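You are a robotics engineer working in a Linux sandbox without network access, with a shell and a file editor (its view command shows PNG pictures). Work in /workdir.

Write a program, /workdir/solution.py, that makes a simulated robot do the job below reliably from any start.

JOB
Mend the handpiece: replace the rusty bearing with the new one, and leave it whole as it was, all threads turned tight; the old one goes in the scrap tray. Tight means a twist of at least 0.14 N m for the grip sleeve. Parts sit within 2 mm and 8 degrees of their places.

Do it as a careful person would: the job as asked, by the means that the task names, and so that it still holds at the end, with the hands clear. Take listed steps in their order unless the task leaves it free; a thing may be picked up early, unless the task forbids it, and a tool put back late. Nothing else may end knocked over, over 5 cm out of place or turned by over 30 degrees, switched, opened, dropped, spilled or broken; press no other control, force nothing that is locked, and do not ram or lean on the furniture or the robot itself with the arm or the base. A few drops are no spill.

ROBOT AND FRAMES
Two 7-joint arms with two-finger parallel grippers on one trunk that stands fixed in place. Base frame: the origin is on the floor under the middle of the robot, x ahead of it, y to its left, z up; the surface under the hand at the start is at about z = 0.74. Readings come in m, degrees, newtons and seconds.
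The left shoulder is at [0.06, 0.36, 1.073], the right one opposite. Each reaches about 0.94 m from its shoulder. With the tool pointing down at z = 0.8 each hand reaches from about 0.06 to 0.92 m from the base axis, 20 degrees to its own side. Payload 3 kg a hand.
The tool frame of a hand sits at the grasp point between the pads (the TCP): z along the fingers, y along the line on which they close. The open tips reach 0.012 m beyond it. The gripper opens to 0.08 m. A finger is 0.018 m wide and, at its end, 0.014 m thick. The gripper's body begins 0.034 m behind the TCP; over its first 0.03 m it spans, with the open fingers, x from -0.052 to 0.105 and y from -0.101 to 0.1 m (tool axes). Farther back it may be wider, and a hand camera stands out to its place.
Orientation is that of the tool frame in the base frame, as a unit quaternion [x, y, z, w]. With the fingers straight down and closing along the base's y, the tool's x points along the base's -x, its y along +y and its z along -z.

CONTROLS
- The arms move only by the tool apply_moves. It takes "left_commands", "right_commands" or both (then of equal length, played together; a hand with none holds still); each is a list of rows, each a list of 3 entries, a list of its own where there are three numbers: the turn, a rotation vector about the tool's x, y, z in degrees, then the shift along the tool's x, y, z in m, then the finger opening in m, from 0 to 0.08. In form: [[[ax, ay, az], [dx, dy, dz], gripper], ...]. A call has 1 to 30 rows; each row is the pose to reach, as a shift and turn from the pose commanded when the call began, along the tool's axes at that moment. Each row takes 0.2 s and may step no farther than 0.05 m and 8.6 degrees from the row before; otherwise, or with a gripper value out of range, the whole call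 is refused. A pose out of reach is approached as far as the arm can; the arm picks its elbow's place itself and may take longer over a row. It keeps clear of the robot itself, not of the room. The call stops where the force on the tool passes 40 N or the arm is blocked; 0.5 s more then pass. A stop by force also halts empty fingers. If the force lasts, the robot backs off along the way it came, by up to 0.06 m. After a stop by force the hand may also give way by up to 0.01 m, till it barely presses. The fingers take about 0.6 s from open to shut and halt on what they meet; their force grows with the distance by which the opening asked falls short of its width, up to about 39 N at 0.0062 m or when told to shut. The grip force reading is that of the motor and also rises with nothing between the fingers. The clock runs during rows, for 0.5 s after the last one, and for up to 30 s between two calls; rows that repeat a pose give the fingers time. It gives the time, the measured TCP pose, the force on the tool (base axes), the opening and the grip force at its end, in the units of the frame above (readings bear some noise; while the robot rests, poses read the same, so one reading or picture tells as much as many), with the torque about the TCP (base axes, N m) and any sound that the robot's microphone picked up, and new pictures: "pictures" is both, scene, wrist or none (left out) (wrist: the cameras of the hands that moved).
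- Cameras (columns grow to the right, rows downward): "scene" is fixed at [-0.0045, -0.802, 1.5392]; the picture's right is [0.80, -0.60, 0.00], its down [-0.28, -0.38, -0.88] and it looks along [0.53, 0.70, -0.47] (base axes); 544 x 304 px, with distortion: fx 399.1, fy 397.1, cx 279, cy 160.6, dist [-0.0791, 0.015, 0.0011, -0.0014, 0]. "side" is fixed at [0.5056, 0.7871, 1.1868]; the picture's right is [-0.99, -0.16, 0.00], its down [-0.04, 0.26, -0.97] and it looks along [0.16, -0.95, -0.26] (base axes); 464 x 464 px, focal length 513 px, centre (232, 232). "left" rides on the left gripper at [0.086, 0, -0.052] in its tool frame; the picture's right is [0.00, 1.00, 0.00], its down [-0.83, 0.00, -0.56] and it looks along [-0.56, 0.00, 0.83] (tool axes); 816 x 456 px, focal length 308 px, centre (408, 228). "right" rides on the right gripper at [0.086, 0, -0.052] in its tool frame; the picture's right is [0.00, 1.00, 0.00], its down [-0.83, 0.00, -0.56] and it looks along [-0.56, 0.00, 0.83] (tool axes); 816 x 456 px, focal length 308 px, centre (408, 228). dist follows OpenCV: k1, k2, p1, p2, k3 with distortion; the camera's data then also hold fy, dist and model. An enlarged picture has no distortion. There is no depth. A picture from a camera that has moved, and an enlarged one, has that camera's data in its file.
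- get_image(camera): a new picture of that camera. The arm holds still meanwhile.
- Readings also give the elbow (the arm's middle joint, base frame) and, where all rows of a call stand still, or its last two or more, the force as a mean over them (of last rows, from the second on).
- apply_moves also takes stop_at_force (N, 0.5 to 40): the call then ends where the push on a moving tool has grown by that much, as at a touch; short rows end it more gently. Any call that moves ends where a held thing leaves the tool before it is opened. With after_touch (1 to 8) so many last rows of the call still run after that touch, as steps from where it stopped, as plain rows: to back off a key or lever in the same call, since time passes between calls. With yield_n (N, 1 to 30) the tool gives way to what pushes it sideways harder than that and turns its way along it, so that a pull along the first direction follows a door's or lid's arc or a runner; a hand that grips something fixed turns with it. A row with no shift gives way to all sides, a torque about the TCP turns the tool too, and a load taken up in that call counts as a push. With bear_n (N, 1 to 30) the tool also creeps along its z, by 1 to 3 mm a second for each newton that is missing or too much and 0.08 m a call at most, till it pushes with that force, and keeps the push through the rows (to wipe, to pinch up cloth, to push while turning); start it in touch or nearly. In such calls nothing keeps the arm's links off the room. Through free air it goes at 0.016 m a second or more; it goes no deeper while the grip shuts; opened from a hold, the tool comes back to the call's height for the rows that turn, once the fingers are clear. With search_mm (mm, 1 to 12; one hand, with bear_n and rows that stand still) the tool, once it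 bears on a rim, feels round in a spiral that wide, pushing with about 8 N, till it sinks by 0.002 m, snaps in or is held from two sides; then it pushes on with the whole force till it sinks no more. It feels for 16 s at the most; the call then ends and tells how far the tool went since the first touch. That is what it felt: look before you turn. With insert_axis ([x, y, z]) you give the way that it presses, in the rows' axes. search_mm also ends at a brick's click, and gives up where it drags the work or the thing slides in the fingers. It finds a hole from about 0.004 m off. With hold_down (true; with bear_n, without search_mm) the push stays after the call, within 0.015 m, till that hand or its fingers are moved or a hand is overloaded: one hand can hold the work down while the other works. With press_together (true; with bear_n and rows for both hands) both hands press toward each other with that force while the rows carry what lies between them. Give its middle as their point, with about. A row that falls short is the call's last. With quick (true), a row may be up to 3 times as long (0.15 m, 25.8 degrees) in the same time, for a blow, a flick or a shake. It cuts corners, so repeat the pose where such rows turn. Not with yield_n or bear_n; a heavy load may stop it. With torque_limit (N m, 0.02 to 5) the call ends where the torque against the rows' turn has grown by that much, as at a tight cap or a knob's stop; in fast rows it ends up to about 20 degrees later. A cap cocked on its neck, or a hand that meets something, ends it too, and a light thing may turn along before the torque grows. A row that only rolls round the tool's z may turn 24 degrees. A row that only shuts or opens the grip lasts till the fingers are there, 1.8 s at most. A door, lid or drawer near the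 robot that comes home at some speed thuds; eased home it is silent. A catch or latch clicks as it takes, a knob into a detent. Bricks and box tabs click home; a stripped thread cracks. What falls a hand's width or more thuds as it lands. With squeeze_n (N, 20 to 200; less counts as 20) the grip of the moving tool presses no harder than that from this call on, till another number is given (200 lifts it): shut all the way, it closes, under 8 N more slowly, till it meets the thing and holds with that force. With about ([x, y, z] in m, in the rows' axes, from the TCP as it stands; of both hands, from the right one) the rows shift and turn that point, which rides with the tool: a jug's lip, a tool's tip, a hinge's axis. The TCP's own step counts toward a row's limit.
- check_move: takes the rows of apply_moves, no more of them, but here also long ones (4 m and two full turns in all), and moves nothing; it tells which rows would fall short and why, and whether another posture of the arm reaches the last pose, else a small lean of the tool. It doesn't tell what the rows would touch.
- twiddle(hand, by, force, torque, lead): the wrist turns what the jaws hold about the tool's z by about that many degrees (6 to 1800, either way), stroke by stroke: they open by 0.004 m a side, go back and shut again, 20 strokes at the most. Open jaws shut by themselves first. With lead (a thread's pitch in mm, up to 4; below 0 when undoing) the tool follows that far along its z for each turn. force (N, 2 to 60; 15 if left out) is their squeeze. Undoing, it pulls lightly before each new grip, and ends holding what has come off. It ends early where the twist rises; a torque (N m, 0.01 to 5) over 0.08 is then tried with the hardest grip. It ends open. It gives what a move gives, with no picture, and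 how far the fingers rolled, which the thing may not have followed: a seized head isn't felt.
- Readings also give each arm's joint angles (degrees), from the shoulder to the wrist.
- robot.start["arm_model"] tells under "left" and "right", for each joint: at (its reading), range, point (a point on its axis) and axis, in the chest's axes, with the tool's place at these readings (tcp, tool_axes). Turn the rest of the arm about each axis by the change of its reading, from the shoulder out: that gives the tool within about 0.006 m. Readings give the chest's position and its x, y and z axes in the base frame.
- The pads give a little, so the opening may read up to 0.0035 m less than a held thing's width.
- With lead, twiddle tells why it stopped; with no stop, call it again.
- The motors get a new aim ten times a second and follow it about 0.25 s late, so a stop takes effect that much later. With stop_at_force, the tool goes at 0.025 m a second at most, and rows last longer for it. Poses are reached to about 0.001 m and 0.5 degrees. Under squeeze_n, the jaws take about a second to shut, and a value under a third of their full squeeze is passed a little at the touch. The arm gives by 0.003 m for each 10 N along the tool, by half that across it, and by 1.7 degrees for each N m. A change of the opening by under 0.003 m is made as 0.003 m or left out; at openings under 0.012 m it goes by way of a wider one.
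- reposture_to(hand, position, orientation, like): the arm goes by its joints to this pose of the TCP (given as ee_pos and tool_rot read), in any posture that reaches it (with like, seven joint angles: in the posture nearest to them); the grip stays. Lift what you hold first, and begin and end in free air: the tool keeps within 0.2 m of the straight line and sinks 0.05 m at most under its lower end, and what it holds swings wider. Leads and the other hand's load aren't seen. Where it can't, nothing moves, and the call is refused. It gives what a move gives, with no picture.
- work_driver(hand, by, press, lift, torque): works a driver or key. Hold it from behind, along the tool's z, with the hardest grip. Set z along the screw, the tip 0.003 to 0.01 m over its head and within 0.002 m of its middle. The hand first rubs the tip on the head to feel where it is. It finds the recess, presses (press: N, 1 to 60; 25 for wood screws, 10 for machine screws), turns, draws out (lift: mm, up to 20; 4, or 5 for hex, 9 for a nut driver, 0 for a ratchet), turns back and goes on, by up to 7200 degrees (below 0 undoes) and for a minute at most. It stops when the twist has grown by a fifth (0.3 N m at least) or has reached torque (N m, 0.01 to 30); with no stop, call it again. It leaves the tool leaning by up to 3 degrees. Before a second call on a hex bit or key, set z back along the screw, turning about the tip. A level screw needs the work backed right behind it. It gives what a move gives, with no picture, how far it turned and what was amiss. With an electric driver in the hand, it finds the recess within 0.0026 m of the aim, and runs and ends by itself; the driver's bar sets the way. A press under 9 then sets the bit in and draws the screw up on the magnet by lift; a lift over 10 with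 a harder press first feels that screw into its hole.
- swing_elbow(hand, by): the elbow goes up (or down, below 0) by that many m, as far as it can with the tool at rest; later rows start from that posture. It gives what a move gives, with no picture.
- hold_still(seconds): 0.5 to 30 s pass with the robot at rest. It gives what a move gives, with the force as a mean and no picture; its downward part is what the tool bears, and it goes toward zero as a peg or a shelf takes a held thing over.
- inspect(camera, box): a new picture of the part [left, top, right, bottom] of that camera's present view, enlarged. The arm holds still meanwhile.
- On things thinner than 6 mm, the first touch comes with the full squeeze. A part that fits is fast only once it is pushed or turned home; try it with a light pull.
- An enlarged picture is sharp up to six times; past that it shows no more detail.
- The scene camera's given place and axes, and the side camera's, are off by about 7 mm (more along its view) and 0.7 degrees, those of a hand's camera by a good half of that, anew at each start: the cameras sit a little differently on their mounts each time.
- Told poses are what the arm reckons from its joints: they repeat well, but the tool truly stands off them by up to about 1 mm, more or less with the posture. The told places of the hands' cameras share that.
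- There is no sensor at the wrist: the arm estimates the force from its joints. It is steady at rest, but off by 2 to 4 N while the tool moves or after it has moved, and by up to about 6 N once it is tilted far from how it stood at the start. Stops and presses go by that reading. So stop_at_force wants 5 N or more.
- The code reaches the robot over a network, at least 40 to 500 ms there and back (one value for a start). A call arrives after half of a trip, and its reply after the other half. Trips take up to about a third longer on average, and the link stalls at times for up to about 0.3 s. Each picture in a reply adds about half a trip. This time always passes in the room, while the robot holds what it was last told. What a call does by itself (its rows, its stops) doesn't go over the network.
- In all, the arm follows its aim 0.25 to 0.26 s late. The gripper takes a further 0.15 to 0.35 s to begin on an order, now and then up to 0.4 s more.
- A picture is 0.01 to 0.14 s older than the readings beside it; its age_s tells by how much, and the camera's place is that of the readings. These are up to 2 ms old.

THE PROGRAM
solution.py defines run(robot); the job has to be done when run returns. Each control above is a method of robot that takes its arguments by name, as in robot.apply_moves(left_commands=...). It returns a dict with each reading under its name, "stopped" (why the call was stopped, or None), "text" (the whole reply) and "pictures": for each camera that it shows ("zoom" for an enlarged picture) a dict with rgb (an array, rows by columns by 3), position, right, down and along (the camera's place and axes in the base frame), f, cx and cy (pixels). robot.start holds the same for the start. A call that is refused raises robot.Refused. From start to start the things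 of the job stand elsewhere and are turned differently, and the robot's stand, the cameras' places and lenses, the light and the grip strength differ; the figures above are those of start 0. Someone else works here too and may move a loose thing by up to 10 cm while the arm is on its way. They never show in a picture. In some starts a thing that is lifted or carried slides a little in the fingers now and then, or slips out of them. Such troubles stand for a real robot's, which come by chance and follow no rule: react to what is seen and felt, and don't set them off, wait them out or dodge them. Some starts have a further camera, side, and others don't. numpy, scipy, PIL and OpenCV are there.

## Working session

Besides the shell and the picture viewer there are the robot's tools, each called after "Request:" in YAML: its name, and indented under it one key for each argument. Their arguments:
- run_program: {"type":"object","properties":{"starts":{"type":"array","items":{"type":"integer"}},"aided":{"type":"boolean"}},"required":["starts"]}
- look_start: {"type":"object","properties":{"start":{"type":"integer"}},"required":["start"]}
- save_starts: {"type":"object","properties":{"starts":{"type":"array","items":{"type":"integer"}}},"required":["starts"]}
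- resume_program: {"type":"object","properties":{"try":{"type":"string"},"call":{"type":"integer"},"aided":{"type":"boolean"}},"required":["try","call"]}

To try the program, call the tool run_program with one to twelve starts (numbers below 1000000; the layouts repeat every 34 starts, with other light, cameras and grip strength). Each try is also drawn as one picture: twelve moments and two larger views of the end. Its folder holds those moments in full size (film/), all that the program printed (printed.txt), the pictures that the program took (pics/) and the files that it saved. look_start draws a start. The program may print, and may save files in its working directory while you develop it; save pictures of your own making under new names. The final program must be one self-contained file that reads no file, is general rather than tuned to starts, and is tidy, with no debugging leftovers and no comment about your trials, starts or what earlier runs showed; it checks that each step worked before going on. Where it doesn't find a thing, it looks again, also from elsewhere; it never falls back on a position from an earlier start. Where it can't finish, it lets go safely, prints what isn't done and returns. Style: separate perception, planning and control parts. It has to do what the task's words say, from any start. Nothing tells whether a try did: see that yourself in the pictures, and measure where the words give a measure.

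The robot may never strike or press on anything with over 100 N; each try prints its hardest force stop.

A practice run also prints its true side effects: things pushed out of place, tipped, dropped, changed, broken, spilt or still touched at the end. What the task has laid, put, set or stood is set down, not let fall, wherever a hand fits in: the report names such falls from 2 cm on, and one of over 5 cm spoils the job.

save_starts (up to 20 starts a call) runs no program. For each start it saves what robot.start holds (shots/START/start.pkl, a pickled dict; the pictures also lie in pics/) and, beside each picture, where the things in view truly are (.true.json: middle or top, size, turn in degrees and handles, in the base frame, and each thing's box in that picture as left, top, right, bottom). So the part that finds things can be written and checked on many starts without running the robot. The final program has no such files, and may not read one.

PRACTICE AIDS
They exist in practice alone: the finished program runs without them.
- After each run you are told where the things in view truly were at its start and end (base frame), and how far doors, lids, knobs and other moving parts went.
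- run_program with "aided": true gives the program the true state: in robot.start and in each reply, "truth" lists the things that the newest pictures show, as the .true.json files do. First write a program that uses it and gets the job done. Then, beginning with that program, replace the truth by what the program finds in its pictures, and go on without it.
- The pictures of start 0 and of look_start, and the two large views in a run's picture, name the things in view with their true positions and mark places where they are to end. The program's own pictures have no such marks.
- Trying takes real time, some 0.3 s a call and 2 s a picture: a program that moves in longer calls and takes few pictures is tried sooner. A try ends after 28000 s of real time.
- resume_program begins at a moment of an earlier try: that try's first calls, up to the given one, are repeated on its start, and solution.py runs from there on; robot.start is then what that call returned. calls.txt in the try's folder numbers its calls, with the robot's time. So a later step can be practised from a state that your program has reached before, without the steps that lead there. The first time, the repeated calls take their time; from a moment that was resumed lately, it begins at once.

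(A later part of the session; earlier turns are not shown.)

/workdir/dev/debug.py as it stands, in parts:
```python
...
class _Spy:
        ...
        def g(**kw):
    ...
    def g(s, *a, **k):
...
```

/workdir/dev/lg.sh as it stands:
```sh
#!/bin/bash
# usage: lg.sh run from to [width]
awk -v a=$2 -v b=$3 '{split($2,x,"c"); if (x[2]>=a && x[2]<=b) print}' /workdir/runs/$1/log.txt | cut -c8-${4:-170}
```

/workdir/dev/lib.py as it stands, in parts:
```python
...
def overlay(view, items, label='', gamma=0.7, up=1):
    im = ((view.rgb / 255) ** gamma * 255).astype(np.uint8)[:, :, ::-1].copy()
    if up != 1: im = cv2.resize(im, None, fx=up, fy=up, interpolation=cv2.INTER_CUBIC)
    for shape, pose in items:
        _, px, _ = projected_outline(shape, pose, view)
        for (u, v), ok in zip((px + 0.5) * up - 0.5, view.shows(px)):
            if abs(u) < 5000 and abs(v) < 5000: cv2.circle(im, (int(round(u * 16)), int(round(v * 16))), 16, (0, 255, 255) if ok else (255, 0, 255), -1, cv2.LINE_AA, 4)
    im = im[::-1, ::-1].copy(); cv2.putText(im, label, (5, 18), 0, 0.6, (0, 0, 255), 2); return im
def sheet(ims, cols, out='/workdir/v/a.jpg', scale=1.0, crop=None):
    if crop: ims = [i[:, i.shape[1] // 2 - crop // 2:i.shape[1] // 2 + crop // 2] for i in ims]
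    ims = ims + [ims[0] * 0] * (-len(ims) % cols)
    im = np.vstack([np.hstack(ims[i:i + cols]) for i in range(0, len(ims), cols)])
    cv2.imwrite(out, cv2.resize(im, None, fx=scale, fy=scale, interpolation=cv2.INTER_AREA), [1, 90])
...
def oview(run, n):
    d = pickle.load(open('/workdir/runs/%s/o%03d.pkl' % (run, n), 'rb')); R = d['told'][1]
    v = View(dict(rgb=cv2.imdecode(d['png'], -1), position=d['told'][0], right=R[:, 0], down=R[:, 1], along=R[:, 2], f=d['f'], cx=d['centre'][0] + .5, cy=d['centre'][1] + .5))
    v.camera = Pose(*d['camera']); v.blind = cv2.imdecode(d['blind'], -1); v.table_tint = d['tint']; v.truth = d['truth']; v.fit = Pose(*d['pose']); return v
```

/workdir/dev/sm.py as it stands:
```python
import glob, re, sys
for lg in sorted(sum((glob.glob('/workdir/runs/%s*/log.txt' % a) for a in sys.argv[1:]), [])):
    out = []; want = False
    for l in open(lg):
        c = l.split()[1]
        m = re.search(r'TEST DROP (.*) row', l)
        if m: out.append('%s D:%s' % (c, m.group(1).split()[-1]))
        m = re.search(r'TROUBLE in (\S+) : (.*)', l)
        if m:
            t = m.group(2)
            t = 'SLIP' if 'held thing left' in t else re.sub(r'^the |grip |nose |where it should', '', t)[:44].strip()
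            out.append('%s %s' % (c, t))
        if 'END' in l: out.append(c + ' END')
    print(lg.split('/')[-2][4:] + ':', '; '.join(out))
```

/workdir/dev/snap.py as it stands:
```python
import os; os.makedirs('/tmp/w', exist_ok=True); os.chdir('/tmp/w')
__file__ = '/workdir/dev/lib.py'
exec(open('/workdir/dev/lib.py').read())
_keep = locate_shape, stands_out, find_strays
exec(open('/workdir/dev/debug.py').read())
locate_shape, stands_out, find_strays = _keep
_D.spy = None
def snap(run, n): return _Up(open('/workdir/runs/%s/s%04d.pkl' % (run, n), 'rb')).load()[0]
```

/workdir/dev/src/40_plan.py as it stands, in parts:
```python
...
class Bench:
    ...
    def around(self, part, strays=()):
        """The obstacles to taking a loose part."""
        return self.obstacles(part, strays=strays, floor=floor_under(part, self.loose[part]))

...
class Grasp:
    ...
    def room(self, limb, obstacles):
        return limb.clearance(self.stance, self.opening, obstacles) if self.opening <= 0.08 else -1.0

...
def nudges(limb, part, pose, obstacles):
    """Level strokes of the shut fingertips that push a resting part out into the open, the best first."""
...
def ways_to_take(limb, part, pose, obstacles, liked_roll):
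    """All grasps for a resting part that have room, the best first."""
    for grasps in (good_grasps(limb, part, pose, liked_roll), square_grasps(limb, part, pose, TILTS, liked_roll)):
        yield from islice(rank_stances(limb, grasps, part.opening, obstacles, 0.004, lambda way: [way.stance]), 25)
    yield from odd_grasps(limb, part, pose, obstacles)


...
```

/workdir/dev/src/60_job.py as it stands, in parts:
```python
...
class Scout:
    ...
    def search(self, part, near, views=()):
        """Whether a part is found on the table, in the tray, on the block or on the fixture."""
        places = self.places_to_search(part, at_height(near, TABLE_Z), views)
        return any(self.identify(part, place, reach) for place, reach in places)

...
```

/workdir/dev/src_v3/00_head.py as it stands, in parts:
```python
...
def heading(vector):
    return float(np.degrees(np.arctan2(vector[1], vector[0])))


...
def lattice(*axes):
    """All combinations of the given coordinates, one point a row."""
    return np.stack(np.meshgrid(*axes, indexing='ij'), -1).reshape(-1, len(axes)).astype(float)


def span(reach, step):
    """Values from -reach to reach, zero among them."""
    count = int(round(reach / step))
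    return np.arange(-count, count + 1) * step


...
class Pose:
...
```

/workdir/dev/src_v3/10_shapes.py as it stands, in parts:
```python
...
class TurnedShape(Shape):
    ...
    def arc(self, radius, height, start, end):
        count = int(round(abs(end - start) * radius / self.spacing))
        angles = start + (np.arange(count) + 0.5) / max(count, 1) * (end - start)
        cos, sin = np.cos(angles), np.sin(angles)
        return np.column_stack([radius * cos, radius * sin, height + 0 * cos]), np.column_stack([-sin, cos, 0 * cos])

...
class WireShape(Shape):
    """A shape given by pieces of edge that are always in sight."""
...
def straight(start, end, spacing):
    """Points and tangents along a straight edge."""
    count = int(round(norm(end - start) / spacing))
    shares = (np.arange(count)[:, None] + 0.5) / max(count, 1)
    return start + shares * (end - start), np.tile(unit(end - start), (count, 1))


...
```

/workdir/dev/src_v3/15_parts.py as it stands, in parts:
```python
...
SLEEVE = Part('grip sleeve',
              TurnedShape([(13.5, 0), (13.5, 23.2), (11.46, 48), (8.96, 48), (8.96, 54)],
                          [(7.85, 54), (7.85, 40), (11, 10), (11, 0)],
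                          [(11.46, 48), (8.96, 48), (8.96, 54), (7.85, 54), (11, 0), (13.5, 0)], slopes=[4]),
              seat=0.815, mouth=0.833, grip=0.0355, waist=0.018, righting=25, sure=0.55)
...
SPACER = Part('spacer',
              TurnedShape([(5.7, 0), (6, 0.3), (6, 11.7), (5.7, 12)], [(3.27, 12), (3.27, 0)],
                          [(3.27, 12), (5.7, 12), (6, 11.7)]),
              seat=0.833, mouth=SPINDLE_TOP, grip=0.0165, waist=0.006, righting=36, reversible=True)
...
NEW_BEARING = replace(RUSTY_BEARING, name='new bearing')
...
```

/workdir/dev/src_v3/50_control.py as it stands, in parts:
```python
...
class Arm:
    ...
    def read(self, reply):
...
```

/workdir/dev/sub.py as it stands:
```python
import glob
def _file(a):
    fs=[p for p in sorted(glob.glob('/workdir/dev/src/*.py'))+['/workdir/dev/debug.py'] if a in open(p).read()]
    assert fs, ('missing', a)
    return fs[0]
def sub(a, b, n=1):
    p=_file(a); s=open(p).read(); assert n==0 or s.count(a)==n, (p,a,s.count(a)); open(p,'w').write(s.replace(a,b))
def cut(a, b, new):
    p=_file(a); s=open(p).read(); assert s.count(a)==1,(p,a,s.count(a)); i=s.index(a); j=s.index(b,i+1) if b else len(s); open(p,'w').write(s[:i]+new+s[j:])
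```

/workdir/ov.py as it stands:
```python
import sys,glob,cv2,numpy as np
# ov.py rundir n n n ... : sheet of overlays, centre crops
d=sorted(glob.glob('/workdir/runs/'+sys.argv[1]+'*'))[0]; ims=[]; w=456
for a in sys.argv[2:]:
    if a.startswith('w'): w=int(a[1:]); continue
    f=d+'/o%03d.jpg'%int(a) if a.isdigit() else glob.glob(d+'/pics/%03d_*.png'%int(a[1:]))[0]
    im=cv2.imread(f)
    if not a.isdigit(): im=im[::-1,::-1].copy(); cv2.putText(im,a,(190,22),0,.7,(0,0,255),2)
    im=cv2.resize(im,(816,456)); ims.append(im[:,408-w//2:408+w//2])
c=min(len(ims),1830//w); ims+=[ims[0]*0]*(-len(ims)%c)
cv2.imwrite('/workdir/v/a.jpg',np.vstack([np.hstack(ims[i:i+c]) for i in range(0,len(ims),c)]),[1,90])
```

Request:
run_program:
  starts: [80,81,82,83,84,85,86,87,88,89,90,91]
  aided: true

```text
start 80: the program ran to its end; ended at 1005 s after 499 calls; force stops 0; side effects: hp worn was dropped, not set down; picture: runs/044_start80/film.png
truly, at the start (base frame, m): bearing middle [0.658, 0.113, 0.743], turned -169.0 degrees; grip sleeve middle [0.74, 0.02, 0.842], turned -90.0 degrees; nose cone middle [0.74, 0.02, 0.877], turned -90.0 degrees; grinding bur middle [0.74, 0.02, 0.892], turned -90.0 degrees; scrap tray top [0.63, -0.021, 0.744], turned 154.0 degrees
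truly, at the end (base frame, m): bearing middle [0.74, 0.02, 0.83], turned -115.0 degrees; brass spacer middle [0.706, 0.013, 0.752], turned -139.0 degrees; preload spring middle [0.559, 0.217, 0.745], turned -86.0 degrees; red bearing middle [0.499, 0.022, 0.743], turned -109.0 degrees; grip sleeve middle [0.665, 0.217, 0.767], turned -86.0 degrees; nose cone middle [0.559, 0.112, 0.753], turned -96.0 degrees; grinding bur middle [0.821, 0.221, 0.769], turned -65.0 degrees; rusty bearing middle [0.629, -0.017, 0.747], turned -67.0 degrees; scrap tray top [0.63, -0.021, 0.744], turned 154.0 degrees
Gave up: the spacer cannot be got at.
Not done: fit the spacer; fit the spring; fit the front bearing; fit the grip sleeve; fit the nose cone; fit the bur; see that the rusty bearing is in the scrap tray.

start 81: the program ran to its end; ended at 1505 s after 770 calls; force stops 0; side effects: none; picture: runs/044_start81/film.png
truly, at the start (base frame, m): bearing middle [0.758, -0.093, 0.743], turned 128.0 degrees; grip sleeve middle [0.74, 0.07, 0.842], turned -90.0 degrees; nose cone middle [0.74, 0.07, 0.877], turned -90.0 degrees; grinding bur middle [0.74, 0.07, 0.892], turned -90.0 degrees; scrap tray top [0.633, -0.068, 0.744], turned 142.0 degrees; scrap tray middle [0.633, -0.068, 0.751], turned 142.0 degrees
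truly, at the end (base frame, m): bearing middle [0.74, 0.07, 0.829], turned -138.0 degrees; grip sleeve middle [0.74, 0.07, 0.842], turned -137.0 degrees; nose cone middle [0.74, 0.07, 0.877], turned -92.0 degrees; grinding bur middle [0.74, 0.07, 0.892], turned -96.0 degrees; rusty bearing middle [0.634, -0.068, 0.747], turned -62.0 degrees; scrap tray top [0.633, -0.068, 0.744], turned 142.0 degrees

start 82: the program ran to its end; ended at 993 s after 393 calls; force stops 1, the hardest at 45 N; side effects: none; picture: runs/044_start82/film.png
truly, at the start (base frame, m): bearing middle [0.688, 0.052, 0.743], turned 152.0 degrees; grip sleeve middle [0.74, 0.17, 0.842], turned -90.0 degrees; nose cone middle [0.74, 0.17, 0.877], turned -90.0 degrees; grinding bur middle [0.74, 0.17, 0.892], turned -90.0 degrees; scrap tray top [0.75, -0.08, 0.744], turned -90.0 degrees
truly, at the end (base frame, m): bearing middle [0.74, 0.17, 0.83], turned 130.0 degrees; brass spacer middle [0.702, 0.239, 0.746], turned -84.0 degrees; preload spring middle [0.586, 0.065, 0.745], turned -106.0 degrees; red bearing middle [0.635, 0.249, 0.743], turned -84.0 degrees; grip sleeve middle [0.706, 0.271, 0.767], turned -39.0 degrees; nose cone middle [0.601, 0.17, 0.753], turned -99.0 degrees; grinding bur middle [0.776, 0.267, 0.742], turned -29.0 degrees; rusty bearing middle [0.736, -0.08, 0.747], turned 113.0 degrees; scrap tray top [0.75, -0.08, 0.744], turned -90.0 degrees
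Gave up: the spacer cannot be got at.
Not done: fit the spacer; fit the spring; fit the front bearing; fit the grip sleeve; fit the nose cone; fit the bur; see that the rusty bearing is in the scrap tray.

start 83: the program ran to its end; ended at 1973 s after 1012 calls; force stops 0; side effects: none; picture: runs/044_start83/film.png
truly, at the start (base frame, m): bearing middle [0.701, 0.123, 0.743], turned -135.0 degrees; grip sleeve middle [0.79, 0.22, 0.842], turned -90.0 degrees; nose cone middle [0.79, 0.22, 0.877], turned -90.0 degrees; grinding bur middle [0.79, 0.22, 0.892], turned -90.0 degrees; scrap tray top [0.86, 0.109, 0.744], turned 161.0 degrees
truly, at the end (base frame, m): bearing middle [0.79, 0.22, 0.829], turned 47.0 degrees; grip sleeve middle [0.79, 0.22, 0.842], turned 132.0 degrees; nose cone middle [0.79, 0.22, 0.877], turned -88.0 degrees; grinding bur middle [0.79, 0.22, 0.892], turned 89.0 degrees; rusty bearing middle [0.847, 0.113, 0.747], turned -83.0 degrees; scrap tray top [0.86, 0.109, 0.744], turned 161.0 degrees

start 84: the program ran to its end; ended at 1099 s after 622 calls; force stops 0; side effects: none; picture: runs/044_start84/film.png
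truly, at the start (base frame, m): bearing middle [0.802, 0.06, 0.743], turned 31.0 degrees; grip sleeve middle [0.69, 0.07, 0.842], turned -90.0 degrees; nose cone middle [0.69, 0.07, 0.877], turned -90.0 degrees; grinding bur middle [0.69, 0.07, 0.892], turned -90.0 degrees; scrap tray top [0.727, -0.107, 0.744], turned -97.0 degrees; scrap tray middle [0.727, -0.107, 0.751], turned -97.0 degrees
truly, at the end (base frame, m): bearing middle [0.69, 0.07, 0.829], turned -160.0 degrees; grip sleeve middle [0.69, 0.07, 0.842], turned -93.0 degrees; nose cone middle [0.69, 0.07, 0.877], turned -92.0 degrees; grinding bur middle [0.69, 0.07, 0.892], turned -126.0 degrees; rusty bearing middle [0.732, -0.116, 0.747], turned 74.0 degrees; scrap tray top [0.727, -0.107, 0.744], turned -97.0 degrees

start 85: the program ran to its end; ended at 1469 s after 858 calls; force stops 0; side effects: none; picture: runs/044_start85/film.png
truly, at the start (base frame, m): bearing middle [0.682, 0.158, 0.743], turned -34.0 degrees; grip sleeve middle [0.74, 0.07, 0.842], turned -90.0 degrees; nose cone middle [0.74, 0.07, 0.877], turned -90.0 degrees; grinding bur middle [0.74, 0.07, 0.892], turned -90.0 degrees; scrap tray top [0.666, -0.165, 0.744], turned 110.0 degrees; scrap tray middle [0.666, -0.165, 0.751], turned 110.0 degrees
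truly, at the end (base frame, m): bearing middle [0.74, 0.07, 0.83], turned -2.0 degrees; grip sleeve middle [0.74, 0.07, 0.842], turned -92.0 degrees; nose cone middle [0.74, 0.07, 0.877], turned -93.0 degrees; grinding bur middle [0.74, 0.07, 0.892], turned -135.0 degrees; rusty bearing middle [0.655, -0.169, 0.747], turned 135.0 degrees; scrap tray top [0.666, -0.165, 0.744], turned 110.0 degrees
truly, parts that move: top case trolley drawer slides from 0 (shut) to 355 (open) mm: 0 at the start, 0 to 0 on the way, 0 at the end

start 86: the program ran to its end; ended at 1543 s after 764 calls; force stops 0; side effects: none; picture: runs/044_start86/film.png
truly, at the start (base frame, m): bearing middle [0.664, 0.113, 0.743], turned 43.0 degrees; grip sleeve middle [0.74, 0.12, 0.842], turned -90.0 degrees; nose cone middle [0.74, 0.12, 0.877], turned -90.0 degrees; grinding bur middle [0.74, 0.12, 0.892], turned -90.0 degrees; scrap tray top [0.67, -0.112, 0.744], turned -85.0 degrees; scrap tray middle [0.67, -0.112, 0.751], turned -85.0 degrees
truly, at the end (base frame, m): bearing middle [0.74, 0.12, 0.83], turned 2.0 degrees; brass spacer middle [0.718, 0.124, 0.784], turned -91.0 degrees; preload spring middle [0.622, 0.136, 0.745], turned -95.0 degrees; red bearing middle [0.68, 0.284, 0.743], turned -81.0 degrees; grip sleeve middle [0.59, 0.059, 0.767], turned -102.0 degrees; nose cone middle [0.62, 0.209, 0.753], turned -91.0 degrees; grinding bur middle [0.819, 0.319, 0.769], turned -79.0 degrees; rusty bearing middle [0.68, -0.105, 0.747], turned -26.0 degrees; scrap tray top [0.67, -0.112, 0.744], turned -85.0 degrees
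Gave up: the spacer cannot be got at.
Not done: fit the spacer; fit the spring; fit the front bearing; fit the grip sleeve; fit the nose cone; fit the bur; see that the rusty bearing is in the scrap tray.

start 87: the program ran to its end; ended at 1201 s after 636 calls; force stops 0; side effects: none; picture: runs/044_start87/film.png
truly, at the start (base frame, m): bearing middle [0.632, 0.098, 0.743], turned -62.0 degrees; grip sleeve middle [0.74, 0.22, 0.842], turned -90.0 degrees; nose cone middle [0.74, 0.22, 0.877], turned -90.0 degrees; grinding bur middle [0.74, 0.22, 0.892], turned -90.0 degrees; scrap tray top [0.779, 0.068, 0.744], turned 40.0 degrees
truly, at the end (base frame, m): bearing middle [0.74, 0.22, 0.829], turned -87.0 degrees; grip sleeve middle [0.74, 0.22, 0.842], turned -80.0 degrees; nose cone middle [0.74, 0.22, 0.877], turned -85.0 degrees; grinding bur middle [0.74, 0.22, 0.892], turned -87.0 degrees; rusty bearing middle [0.779, 0.07, 0.747], turned -104.0 degrees; scrap tray top [0.779, 0.068, 0.744], turned 40.0 degrees

start 88: the program ran to its end; ended at 1173 s after 662 calls; force stops 0; side effects: none; picture: runs/044_start88/film.png
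truly, at the start (base frame, m): bearing middle [0.724, 0.17, 0.743], turned 3.0 degrees; grip sleeve middle [0.69, 0.07, 0.842], turned -90.0 degrees; nose cone middle [0.69, 0.07, 0.877], turned -90.0 degrees; grinding bur middle [0.69, 0.07, 0.892], turned -90.0 degrees; scrap tray top [0.58, -0.105, 0.744], turned 5.0 degrees; scrap tray middle [0.58, -0.105, 0.751], turned 5.0 degrees
truly, at the end (base frame, m): bearing middle [0.69, 0.07, 0.83], turned 23.0 degrees; grip sleeve middle [0.69, 0.07, 0.842], turned -93.0 degrees; nose cone middle [0.69, 0.07, 0.877], turned -92.0 degrees; grinding bur middle [0.69, 0.07, 0.892], turned 45.0 degrees; rusty bearing middle [0.582, -0.105, 0.747], turned -124.0 degrees; scrap tray top [0.58, -0.105, 0.744], turned 5.0 degrees

start 89: the program ran to its end; ended at 1438 s after 674 calls; force stops 0; side effects: none; picture: runs/044_start89/film.png
truly, at the start (base frame, m): bearing middle [0.666, 0.227, 0.743], turned 50.0 degrees; grip sleeve middle [0.79, 0.17, 0.842], turned -90.0 degrees; nose cone middle [0.79, 0.17, 0.877], turned -90.0 degrees; grinding bur middle [0.79, 0.17, 0.892], turned -90.0 degrees; scrap tray top [0.764, -0.057, 0.744], turned -152.0 degrees; scrap tray middle [0.764, -0.057, 0.751], turned -152.0 degrees
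truly, at the end (base frame, m): bearing middle [0.79, 0.17, 0.829], turned -5.0 degrees; red bearing middle [0.79, 0.17, 0.858], turned -128.0 degrees; grip sleeve middle [0.79, 0.17, 0.842], turned -84.0 degrees; nose cone middle [0.477, 0.0, 0.749], turned -2.0 degrees; rusty bearing middle [0.76, -0.045, 0.747], turned -134.0 degrees; scrap tray top [0.764, -0.057, 0.744], turned -152.0 degrees
Gave up: the fingers did not close on the nose cone.
Not done: fit the nose cone; fit the bur; see that the rusty bearing is in the scrap tray.

start 90: the program ran to its end; ended at 889 s after 403 calls; force stops 0; side effects: none; picture: runs/044_start90/film.png
truly, at the start (base frame, m): bearing middle [0.833, 0.068, 0.743], turned -171.0 degrees; grip sleeve middle [0.79, 0.17, 0.842], turned -90.0 degrees; nose cone middle [0.79, 0.17, 0.877], turned -90.0 degrees; grinding bur middle [0.79, 0.17, 0.892], turned -90.0 degrees; scrap tray top [0.753, -0.056, 0.744], turned -88.0 degrees; scrap tray middle [0.753, -0.056, 0.751], turned -88.0 degrees
truly, at the end (base frame, m): bearing middle [0.799, -0.02, 0.748], turned -55.0 degrees; preload spring middle [0.58, 0.243, 0.745], turned -89.0 degrees; red bearing middle [0.61, 0.092, 0.743], turned -100.0 degrees; grip sleeve middle [0.669, 0.288, 0.767], turned -79.0 degrees; nose cone middle [0.655, 0.183, 0.753], turned -97.0 degrees; grinding bur middle [0.871, 0.371, 0.769], turned 152.0 degrees; rusty bearing middle [0.756, -0.05, 0.747], turned 147.0 degrees; scrap tray top [0.752, -0.057, 0.744], turned -87.0 degrees
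Gave up: the new bearing cannot be got at.
Not done: fit the new bearing; fit the spacer; fit the spring; fit the front bearing; fit the grip sleeve; fit the nose cone; fit the bur; see that the rusty bearing is in the scrap tray.

start 91: the program ran to its end; ended at 3044 s after 1644 calls; force stops 0; side effects: none; picture: runs/044_start91/film.png
truly, at the start (base frame, m): bearing middle [0.752, -0.093, 0.743], turned 11.0 degrees; grip sleeve middle [0.69, 0.07, 0.842], turned -90.0 degrees; nose cone middle [0.69, 0.07, 0.877], turned -90.0 degrees; grinding bur middle [0.69, 0.07, 0.892], turned -90.0 degrees; scrap tray top [0.7, -0.18, 0.744], turned -90.0 degrees; bur block middle [0.77, 0.27, 0.75], turned -90.0 degrees; scrap tray middle [0.7, -0.18, 0.751], turned -90.0 degrees
truly, at the end (base frame, m): bearing middle [0.69, 0.07, 0.83], turned 21.0 degrees; brass spacer middle [0.69, 0.07, 0.839], turned 153.0 degrees; preload spring middle [0.69, 0.07, 0.85], turned -159.0 degrees; grip sleeve middle [0.66, 0.218, 0.767], turned -86.0 degrees; nose cone middle [0.559, 0.063, 0.753], turned -102.0 degrees; grinding bur middle [0.771, 0.269, 0.769], turned -83.0 degrees; rusty bearing middle [0.696, -0.18, 0.747], turned 108.0 degrees; scrap tray top [0.7, -0.18, 0.744], turned -90.0 degrees
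truly, parts that move: top case trolley drawer slides from 0 (shut) to 355 (open) mm: 0 at the start, 0 to 0 on the way, 0 at the end
Gave up: the front bearing cannot be got at.
Not done: fit the front bearing; fit the grip sleeve; fit the nose cone; fit the bur; see that the rusty bearing is in the scrap tray.
```

```bash
cd /workdir && python3 dev/sm.py 044 | sed -E 's/(; c[0-9]+ ([a-z ]+ cannot be got at))(; c[0-9]+ \2)+/\1 xN/g' | cut -c1-420
```

```text
start80: c192 D:spacer; c253 D:bearing; c321 spacer cannot be got at xN; c499 END
start81: c109 D:sleeve; c141 D:bearing; c167 D:spring; c233 D:bearing; c301 new bearing does not rest; c334 D:bearing; c770 END
start82: c43 D:bur; c102 D:sleeve; c130 D:bearing; c180 D:spacer; c319 left hand was stopped: stopped in row 9 (lef; c328 spacer cannot be got at xN; c393 END
start83: c108 D:sleeve; c191 D:spacer; c235 D:bearing; c297 D:bearing; c310 new bearing cannot be got at; c337 D:bearing; c536 fingers did not close on the spring; c591 SLIP; c615 D:bearing; c671 D:sleeve; c883 D:bur; c915 D:bur; c1012 END
start84: c138 D:bearing; c187 D:spacer; c424 front bearing does not rest; c622 END
start85: c45 D:bur; c318 D:bearing; c381 D:spacer; c566 left hand cannot get to [0.886 0.174 0.755]; c594 D:bearing; c858 END
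start86: c162 D:spring; c185 D:spacer; c260 D:bearing; c393 fingers did not close on the spacer; c448 fingers did not close on the spacer; c509 spacer does not rest; c573 spacer does not rest; c642 fingers did not close on the spacer; c700 fingers did not close on the spacer; c724 spacer cannot be got at xN; c764 END
start87: c195 D:spacer; c283 D:bearing; c341 spacer cannot be got at xN; c636 END
start88: c527 D:bur; c595 left hand cannot get to [0.535 0.085 0.814]; c662 END
start89: c142 D:bearing; c168 D:spring; c346 D:spring; c440 D:sleeve; c468 D:sleeve; c621 D:cone; c631 fingers did not close on the cone; c639 fingers did not close on the cone; c645 fingers did not close on the cone; c651 fingers did not close on the cone; c659 fingers did not close on the cone; c665 fingers did not close on the cone; c671 fingers did not close on the cone; c674 END
start90: c269 D:bearing; c303 new bearing cannot be got at xN; c403 END
start91: c90 D:cone; c379 D:bearing; c469 D:bearing; c554 D:bearing; c729 D:spacer; c830 D:spring; c855 D:spring; c920 fingers did not close on the spring; c970 spring cannot be got at; c1136 no good hold is to be had on the spring; c1378 D:bearing; c1419 front bearing cannot be got at xN; c1590 front bearing does not rest; c1641 front bearing cannot be got at; c1644 END
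```

```bash
cd /workdir && dev/lg.sh 044_start89 620 646 160 | grep -v "> " | head -24; echo; dev/lg.sh 044_start82 300 328 170 | grep -v "> " | head -24; echo;  dev/lg.sh 044_start90 285 320 170 | grep -v "> " | head -16
```

```text
c620       fit o111 nose cone sup 0.98 seen 0.71 at [0.6293 0.1408 0.7655] lean 0.1 err [ 0.3 -0.2 -0. ] tilt 0
c620     check_hold  foot [-0.  -0.  13.5] tilt 0.1 w 0.0215
c621    ! ['heard: thud']
c621  TEST DROP nose cone row 11/12 [0.763  0.164  0.9472]
c628      fit o112 nose cone sup 0.62 seen 1.00 at [0.7895 0.1697 0.8637] lean 0.3 err [312.4 169.7 128.2] tilt 112
c628    is_home nose cone False off 0.7
c631   TROUBLE in grip : the fingers did not close on the nose cone
c634      fit o113 nose cone sup 0.63 seen 1.00 at [0.7902 0.1696 0.8633] lean 0.6 err [313.2 169.7 127.8] tilt 112
c634    is_home nose cone False off 0.3
c639   TROUBLE in grip : the fingers did not close on the nose cone
c642      fit o114 nose cone sup 0.60 seen 1.00 at [0.7902 0.1693 0.8627] lean 0.1 err [313.2 169.3 127.2] tilt 112
c642    is_home nose cone False off -0.3
c645   TROUBLE in grip : the fingers did not close on the nose cone

c301    grip  left p [0.74   0.1702 0.8407] lag 0.4 w 0.0149 q7 55 tilt 34
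c303     wring  p [0.7405 0.1702 0.8382] lag 7.2 w 0.0149
c308      fit o058 rusty bearing sup 0.77 seen 1.00 at [0.7396 0.1704 0.8265] lean 0.7 err [-0.3  0.4 -0. ] tilt 0
c308    is_home new bearing True off 1.0
c309     choose_grasp spacer az 86 tilt 19 p [0.685  0.2415 0.7565] skew 0 shift 1 off 17 hold 19 left room 2.3
c317      fit o059 spacer sup 0.85 seen 1.00 at [0.7022 0.2396 0.74  ] lean 0.0 err [0.2 0.6 0. ] tilt 0
c319      ! ['stopped in row 9 (left hand): the force on the tool passed its limit at 45 N (the readings are from after the stop); the commanded pose is now the me
c319    TROUBLE in grip : the left hand was stopped: stopped in row 9 (left hand): the force on the tool passed its limit at 45 N (the readings are from after the 
c323       strays o060 ['[0.703 0.239] 15x15']
c325        fit o061 spacer sup 0.49 seen 1.00 at [0.6994 0.2452 0.746 ] lean 90.4 err [-1.7  0.3 -0. ] tilt 0
c325        fit o062 spacer sup 0.83 seen 1.00 at [0.7011 0.2394 0.74  ] lean 0.0 err [-0.9  0.4  0. ] tilt 0
c325        stands_out 1.00
c328        fit o063 spacer sup 0.83 seen 1.00 at [0.7016 0.2391 0.74  ] lean 0.0 err [-0.4  0.1  0. ] tilt 0
c328      identify spacer True at [0.7029 0.2388 0.74  ]
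c328     choose_grasp spacer None
c328   TROUBLE in pick_up : the spacer cannot be got at

c297       strays o052 ['[ 0.805 -0.026] 18x6', '[ 0.8   -0.037] 38x6']
c300        fit o053 rusty bearing sup 0.68 seen 1.00 at [ 0.8001 -0.018   0.7485] lean 89.2 err [-1.8  0.   0.5] tilt 90
c300        fit o054 rusty bearing sup 0.34 seen 1.00 at [ 0.7968 -0.0206  0.74  ] lean 0.0 err [-2.2 -0.6 -4.5] tilt 90
c300        stands_out 0.85
c303        fit o055 rusty bearing sup 0.84 seen 1.00 at [ 0.8    -0.0173  0.7484] lean 89.0 err [-1.9  0.8  0.5] tilt 90
c303      identify new bearing True at [ 0.8053 -0.0259  0.74  ]
c303     choose_grasp new bearing None
c303   TROUBLE in pick_up : the new bearing cannot be got at
c307       strays o056 ['[ 0.8   -0.046] 68x8']
c310        fit o057 rusty bearing sup 0.75 seen 1.00 at [ 0.7999 -0.0172  0.7484] lean 88.3 err [-1.9  0.8  0.5] tilt 90
c310        fit o058 rusty bearing sup 0.31 seen 1.00 at [ 0.7979 -0.0237  0.74  ] lean 0.0 err [-1.1 -3.7 -4.5] tilt 90
c310        stands_out 0.81
c313        fit o059 rusty bearing sup 0.78 seen 1.00 at [ 0.8001 -0.0172  0.7484] lean 88.0 err [-1.8  0.8  0.5] tilt 90
c313      identify new bearing True at [ 0.8    -0.0458  0.74  ]
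c313     choose_grasp new bearing None
c313   TROUBLE in pick_up : the new bearing cannot be got at
```

```bash
cd /workdir && cat > dev/slips.py <<'EOF'
import glob,re,sys
for f in sorted(glob.glob('/workdir/runs/0*/log.txt')):
    run=f.split('/')[-2]
    if int(run[:3])<int(sys.argv[1]): continue
    L=open(f).read().split('\n'); ax=None
    for i,l in enumerate(L):
        m=re.search(r'find_axis +\[\s*(\S+)\s+(\S+)',l)
        if m: ax=(float(m[1]),float(m[2]))
        if 'TROUBLE' in l and ('left the tool' in l or 'no longer' in l):
            part=next((re.sub('.*recover ','',x) for x in L[i:i+3] if 'recover' in x),'?')
            idn=next((x for x in L[i:i+150] if 'identify' in x and 'True' in x),'')
            m=re.search(r'at \[\s*(\S+)\s+(\S+)',idn)
            print(run,l.split()[1],l.split()[4],re.findall(r'row \d+',l)[:1],part,'landed %.0f,%.0f'%((float(m[1])-ax[0])*1e3,(float(m[2])-ax[1])*1e3) if m and ax else '-')
EOF
python3 dev/slips.py 30; dev/lg.sh 044_start86 185 215 150 | grep -v "> " | head -12; dev/lg.sh 044_start80 318 400 150 | grep -E "nudge|feel_down|identify|TROUBLE|fit o.*sup 0.[6-9]" | head -24
```

```text
035_start36 c95 set_down ['row 6'] nose cone -
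035_start37 c366 fit ['row 4'] front bearing landed -74,11
035_start38 c488 fit ['row 5'] grip sleeve landed -68,-26
035_start45 c487 fit ['row 10'] bur landed 53,30
035_start49 c286 fit ['row 6'] spacer landed -93,-22
035_start55 c215 take_off ['row 5'] spacer landed 41,-170
036_start0 c52 check_hold [] bur landed -112,49
036_start0 c129 check_hold [] grip sleeve landed -22,22
036_start0 c244 check_hold [] spring landed -86,213
036_start0 c292 check_hold [] spacer landed -329,101
036_start0 c730 fit ['row 9'] nose cone landed -164,16
036_start0 c791 fit ['row 11'] nose cone landed -6,101
036_start6 c52 check_hold [] bur landed -117,132
036_start6 c127 check_hold [] grip sleeve landed -143,-20
036_start6 c186 check_hold [] spring landed -169,34
036_start6 c234 check_hold [] spacer landed -289,77
037_start45 c296 fit ['row 14'] spacer landed -119,-17
037_start60 c93 set_down ['row 7'] nose cone landed -68,61
037_start60 c238 wring ['row 6'] rusty bearing landed -140,172
037_start60 c540 pick_up ['row 3'] nose cone landed -129,58
037_start63 c508 fit ['row 11'] bur landed 20,113
037_start67 c88 set_down ['row 7'] nose cone landed -30,136
038_start70 c139 set_down ['row 6'] front bearing landed -169,-93
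038_start70 c394 fit ['row 9'] front bearing landed -146,-63
038_start72 c100 recover ['row 1'] : the left hand was stopped: stopped in row 1 (left hand): the held thing left the tool; the commanded pose is now the measured one landed -188,-20
038_start72 c112 take_off ['row 3'] grip sleeve landed -188,-20
038_start72 c325 set_down ['row 4'] new bearing landed -188,-20
038_start74 c145 set_down ['row 7'] front bearing landed -124,40
044_start83 c591 pick_up ['row 3'] front bearing landed -188,74
c185     ! ['heard: thud']
c185   TEST DROP spacer row 4/10 [0.6871 0.1277 0.9469]
c204       strays o038 ['[0.865 0.36 ] 38x5', '[0.348 0.097] 105x21', '[0.348 0.041] 105x21']
c207        fit o039 spacer sup 0.62 seen 1.00 at [0.8774 0.3651 0.746 ] lean 90.1 err [158.8 247.  -38. ] tilt 0
c207        fit o040 spacer sup 0.32 seen 1.00 at [0.8727 0.3709 0.74  ] lean 0.0 err [154.7 246.9 -38. ] tilt 0
c207        stands_out 0.07
c207      identify spacer False at [0.8646 0.3601 0.74  ]
c210        fit o041 spacer sup 0.39 seen 1.00 at [0.3367 0.1013 0.746 ] lean 89.8 err [-375.6  -24.9  -38. ] tilt 0
c210        fit o042 spacer sup 0.24 seen 1.00 at [0.3546 0.1152 0.74  ] lean 0.0 err [-363.4   -8.8  -38. ] tilt 0
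c210      identify spacer False at [0.3478 0.0968 0.74  ]
c213        fit o043 spacer sup 0.40 seen 1.00 at [0.3623 0.0209 0.746 ] lean 90.0 err [-361.7 -103.2  -38. ] tilt 0
c213        fit o044 spacer sup 0.26 seen 1.00 at [0.3433 0.0355 0.74  ] lean 0.0 err [-374.7  -88.5  -38. ] tilt 0
c321      fit o062 rusty bearing sup 0.76 seen 1.00 at [0.7403 0.0207 0.8261] lean 0.7 err [ 0.4  0.7 -0.4] tilt 0
c321   > nudge spacer
c321   TROUBLE in pick_up : the spacer cannot be got at
c345      identify spacer True at [ 0.6809 -0.0097  0.744 ]
c345   > nudge spacer
c345   TROUBLE in pick_up : the spacer cannot be got at
c369      identify spacer True at [ 0.6809 -0.0097  0.744 ]
c369   > nudge spacer
c369   TROUBLE in pick_up : the spacer cannot be got at
c393      identify spacer False at [ 0.6809 -0.0097  0.744 ]
c396      identify spacer False at [0.657  0.0023 0.744 ]
c399        fit o081 spacer sup 0.82 seen 1.00 at [0.7065 0.014  0.745 ] lean 0.0 err [ 0.5  1.  -1. ] tilt 0
```

```bash
cd /workdir && dev/lg.sh 044_start86 215 450 150 | grep -E "identify.*True|choose_grasp spacer|TROUBLE|fit o.*spacer sup 0.[6-9].* 0.7[78]" | head -14; dev/lg.sh 044_start80 192 346 150 | grep -E "fit o.*spacer sup 0.[7-9]" | head -5; n=$(dev/lg.sh 044_start86 380 393 150 | grep "fit o" | tail -1 | sed -E 's/.*fit o([0-9]+).*/\1/'); m=$(dev/lg.sh 044_start86 215 380 150 | grep -B3 "identify spacer True" | grep "fit o" | head -1 | sed -E 's/.*fit o([0-9]+).*/\1/'); python3 ov.py 044_start86 w600 $m $n && cp v/a.jpg v/b.jpg && python3 ov.py 044_start80 w600 81 && python3 -c "
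import cv2,numpy as np
cv2.imwrite('/workdir/v/a.jpg',np.hstack([cv2.imread('/workdir/v/b.jpg'),cv2.imread('/workdir/v/a.jpg')]))"
```

```text
c228        fit o054 spacer sup 0.60 seen 1.00 at [0.7159 0.1241 0.786 ] lean 0.0 err [-2.1  0.1  8. ] tilt 0
c232        fit o057 spacer sup 0.61 seen 1.00 at [0.7173 0.1268 0.786 ] lean 0.0 err [-0.7  2.8  8. ] tilt 0
c232      identify spacer True at [0.718  0.1204 0.786 ]
c288      identify rusty bearing True at [ 0.8885 -0.0685  0.74  ]
c375     choose_grasp spacer az -20 tilt 41 p [0.7118 0.1288 0.8025] skew 0 shift -6 off 0 hold 41 left room 5.1
c387     choose_grasp spacer az -34 tilt 47 p [0.7085 0.1342 0.8008] skew 27 shift -6 off -0 hold -42 left room 8.0
c393    TROUBLE in grip : the fingers did not close on the spacer
c432      identify spacer True at [0.718  0.1428 0.786 ]
c433     choose_grasp spacer az -19 tilt 41 p [0.7122 0.1293 0.8025] skew 0 shift -6 off 0 hold 41 left room 5.0
c443     choose_grasp spacer az -27 tilt 44 p [0.7087 0.133  0.801 ] skew 31 shift -6 off -0 hold -45 left room 8.0
c448    TROUBLE in grip : the fingers did not close on the spacer
```

View /workdir/v/a.jpg

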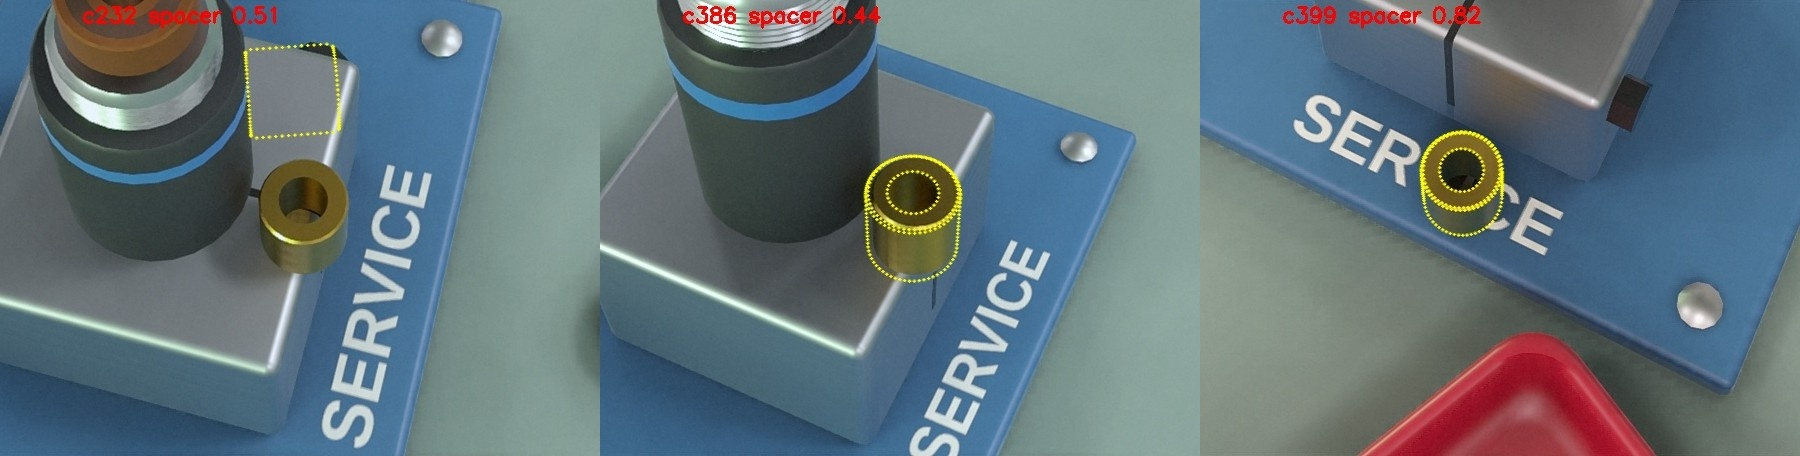

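```bash
cd /workdir && grep -n "CLAMP_S\|PLATE_SIZE\|BARE_HANDPIECE" dev/src/*.py | cut -c1-150; n=$(dev/lg.sh 044_start86 380 393 150 | grep "fit o" | tail -1 | sed -E 's/.*fit o([0-9]+).*/\1/'); cat > /tmp/t9.py <<EOF
exec(open('/workdir/dev/snap.py').read())
import glob
ims=[]
for run,n,ax in (('044_start86',57,(.74,.12)),('044_start86',int('$n'),(.74,.12)),('044_start80',81,(.74,.02)),('038_start74',117,(.69,.07)),('038_start74',28,(.69,.07)),('038_start74',132,(.69,.07))):
    v=oview(run,n); job=snap(run,int(sorted(glob.glob('/workdir/runs/%s/s0*.pkl'%run))[0][-8:-4])); P=job.bench.plate
    print(run,P.p,heading(P.R[:,0]))
    pieces=[]
    for (l,w),z in (((.050,.050),.038),((.110,.085),.006)):
        c=[np.array([a*l/2,b*w/2,z]) for a,b in ((1,1),(1,-1),(-1,-1),(-1,1),(1,1))]
        pieces+=[straight(p,q,.001) for p,q in zip(c,c[1:])]+[straight(p,p*(1,1,0)+(0,0,.006*(z>.01)),.001) for p in c[:4]]
    pieces.append((lambda p,t:(p,t))(*SLEEVE.shape.arc(.0135,.038,0,2*np.pi)))
    ims.append(overlay(v,[(WireShape(pieces),P)]))
sheet(ims,3,crop=600)
EOF
python3 /tmp/t9.py
```

```text
dev/src/10_shapes.py:150:PLATE_SIZE = (0.110, 0.085, 0.005)
dev/src/10_shapes.py:151:CLAMP_SIZE = (0.056, 0.056, 0.046)
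dev/src/10_shapes.py:152:CLAMP_SCREW = lattice([-0.033, 0.033], span(0.018, 0.006), [0.032])      # where its head may stand out
dev/src/15_parts.py:44:BARE_HANDPIECE = ((0.0135, 0.826), (0.003, SPINDLE_TOP))      # radius and top of its body and of its spindle
dev/src/40_plan.py:232:        clouds = [box_points(self.plate, PLATE_SIZE), box_points(self.plate, CLAMP_SIZE, hollow=True),
dev/src/40_plan.py:233:                  self.plate.place(CLAMP_SCREW), box_points(self.tray, TRAY_SIZE, hollow=True),
dev/src/40_plan.py:236:            clouds += [column_points(self.plate, radius, top - TABLE_Z) for radius, top in BARE_HANDPIECE]
dev/src/40_plan.py:256:        return [(self.plate, CLAMP_SIZE, TABLE_Z + CLAMP_SIZE[2]), (self.plate, PLATE_SIZE, TABLE_Z + PLATE_SIZE[2]),
dev/src/60_job.py:104:        plate = self.seek('fixture', is_blue, PLATE_SIZE, views, np.array([0.7, 0, TABLE_Z]))
044_start86 [0.7404 0.1204 0.74  ] 89.99999999999999
044_start86 [0.7404 0.1204 0.74  ] 89.99999999999999
044_start80 [0.7399 0.0206 0.74  ] 89.99999999999999
038_start74 [0.69   0.0708 0.74  ] 89.99999999999999
038_start74 [0.69   0.0708 0.74  ] 89.99999999999999
038_start74 [0.69   0.0708 0.74  ] 89.99999999999999
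```

View /workdir/v/a.jpg

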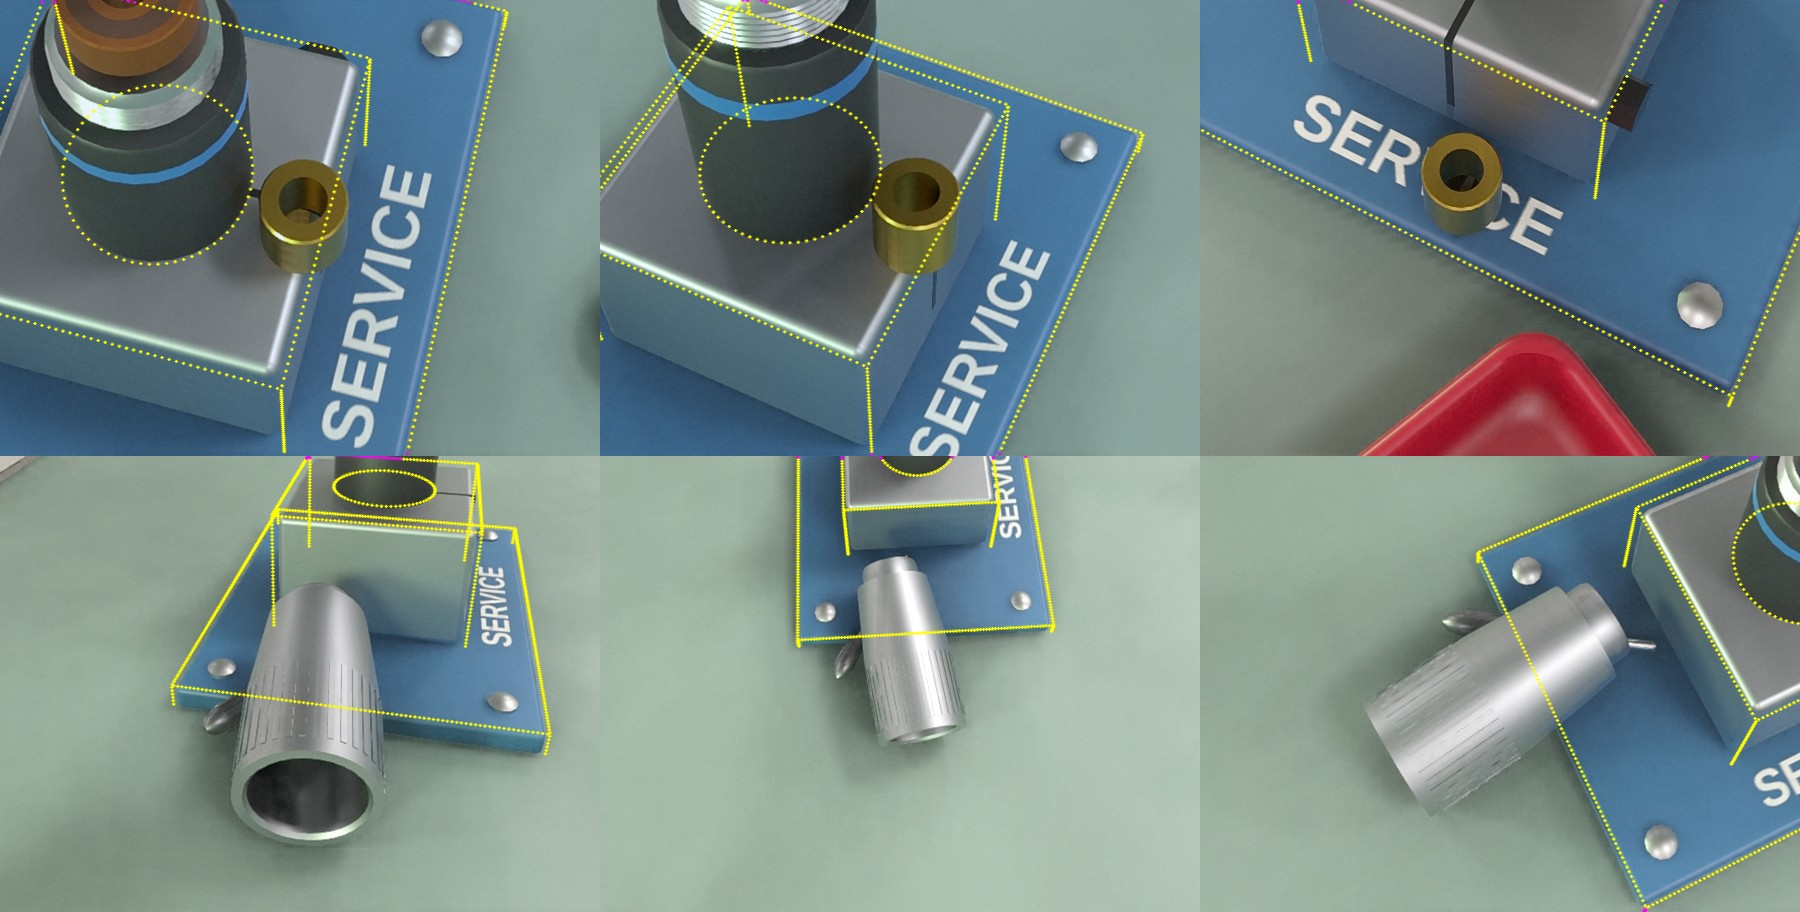

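```bash
cd /workdir && cat > /tmp/e1.py <<'EOF'
exec(open('/workdir/dev/sub.py').read())
sub('PLATE_SIZE = (0.110, 0.085, 0.005)', 'PLATE_SIZE = (0.110, 0.085, 0.006)')
sub('CLAMP_SIZE = (0.056, 0.056, 0.046)', 'CLAMP_SIZE = (0.049, 0.049, 0.038)')
sub('lattice([-0.033, 0.033], span(0.018, 0.006), [0.032])', 'lattice([-0.029, 0.029], span(0.018, 0.006), [0.026])')
EOF
python3 /tmp/e1.py; ls runs/044_start8[0267]/s0[3-4]*.pkl runs/044_start90/s03*.pkl | cut -c10- | tr '\n' ' '; cat > /tmp/t2.py <<'EOF'
exec(open('/workdir/dev/snap.py').read())
import time
for run,n,part,p in (('038_start73',424,SPACER,None),('044_start80',321,SPACER,(.706,.013,.746)),('044_start82',328,SPACER,None),('044_start86',393,SPACER,(.718,.124,.778)),('044_start87',341,SPACER,None),('044_start90',303,NEW_BEARING,None)):
    job=snap(run,n); b=job.bench
    if p: b.loose[part]=Pose(np.array(p))
    pose=b.loose[part]; ob=b.around(part); print(run,pose.p,pose.axis)
    for arm in job.arms:
        limb=arm.limb; limb.missed=[]; g=next(ways_to_take(limb,part,pose,ob,0),None)
        print('  ',arm.side,g and 'az %.0f tilt %.0f skew %.0f shift %.0f off %.0f room %.1f'%(g.azimuth,g.tilt,g.skew,g.shift*1e3,g.offset*1e3,g.room(limb,ob)*1e3), 'nudges',len(nudges(limb,part,pose,ob)))
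EOF
python3 /tmp/t2.py
```

```text
start80/s0321.pkl start80/s0345.pkl start80/s0369.pkl start80/s0403.pkl start80/s0426.pkl start80/s0450.pkl start80/s0473.pkl start82/s0308.pkl start82/s0319.pkl start82/s0328.pkl start82/s0337.pkl start82/s0346.pkl start82/s0363.pkl start82/s0372.pkl start82/s0381.pkl start86/s0322.pkl start86/s0374.pkl start86/s0393.pkl start86/s0448.pkl start87/s0341.pkl start87/s0363.pkl start87/s0425.pkl start87/s0458.pkl start87/s0485.pkl start90/s0303.pkl start90/s0313.pkl start90/s0324.pkl start90/s0334.pkl start90/s0360.pkl start90/s0389.pkl 038_start73 [0.8788 0.2817 0.746 ] [0.9946 0.1035 0.007 ]
   left None nudges 0
   right None nudges 0
044_start80 [0.706 0.013 0.746] [0. 0. 1.]
   left None nudges 0
   right None nudges 0
044_start82 [0.7016 0.2391 0.74  ] [0. 0. 1.]
   left az 268 tilt -13 skew 0 shift 2 off -12 room 2.8 nudges 0
   right None nudges 0
044_start86 [0.718 0.124 0.778] [0. 0. 1.]
   left az 153 tilt -22 skew 0 shift 6 off 25 room 4.2 nudges 6
   right az 338 tilt 43 skew 0 shift -6 off -0 room 1.8 nudges 7
044_start87 [0.7045 0.2427 0.745 ] [-0. -0.  1.]
   left az 159 tilt -24 skew 0 shift 6 off 0 room 3.5 nudges 2
   right None nudges 0
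044_start90 [ 0.8    -0.0173  0.7485] [-0.8236 -0.567   0.0173]
   left None nudges 0
   right None nudges 3
```

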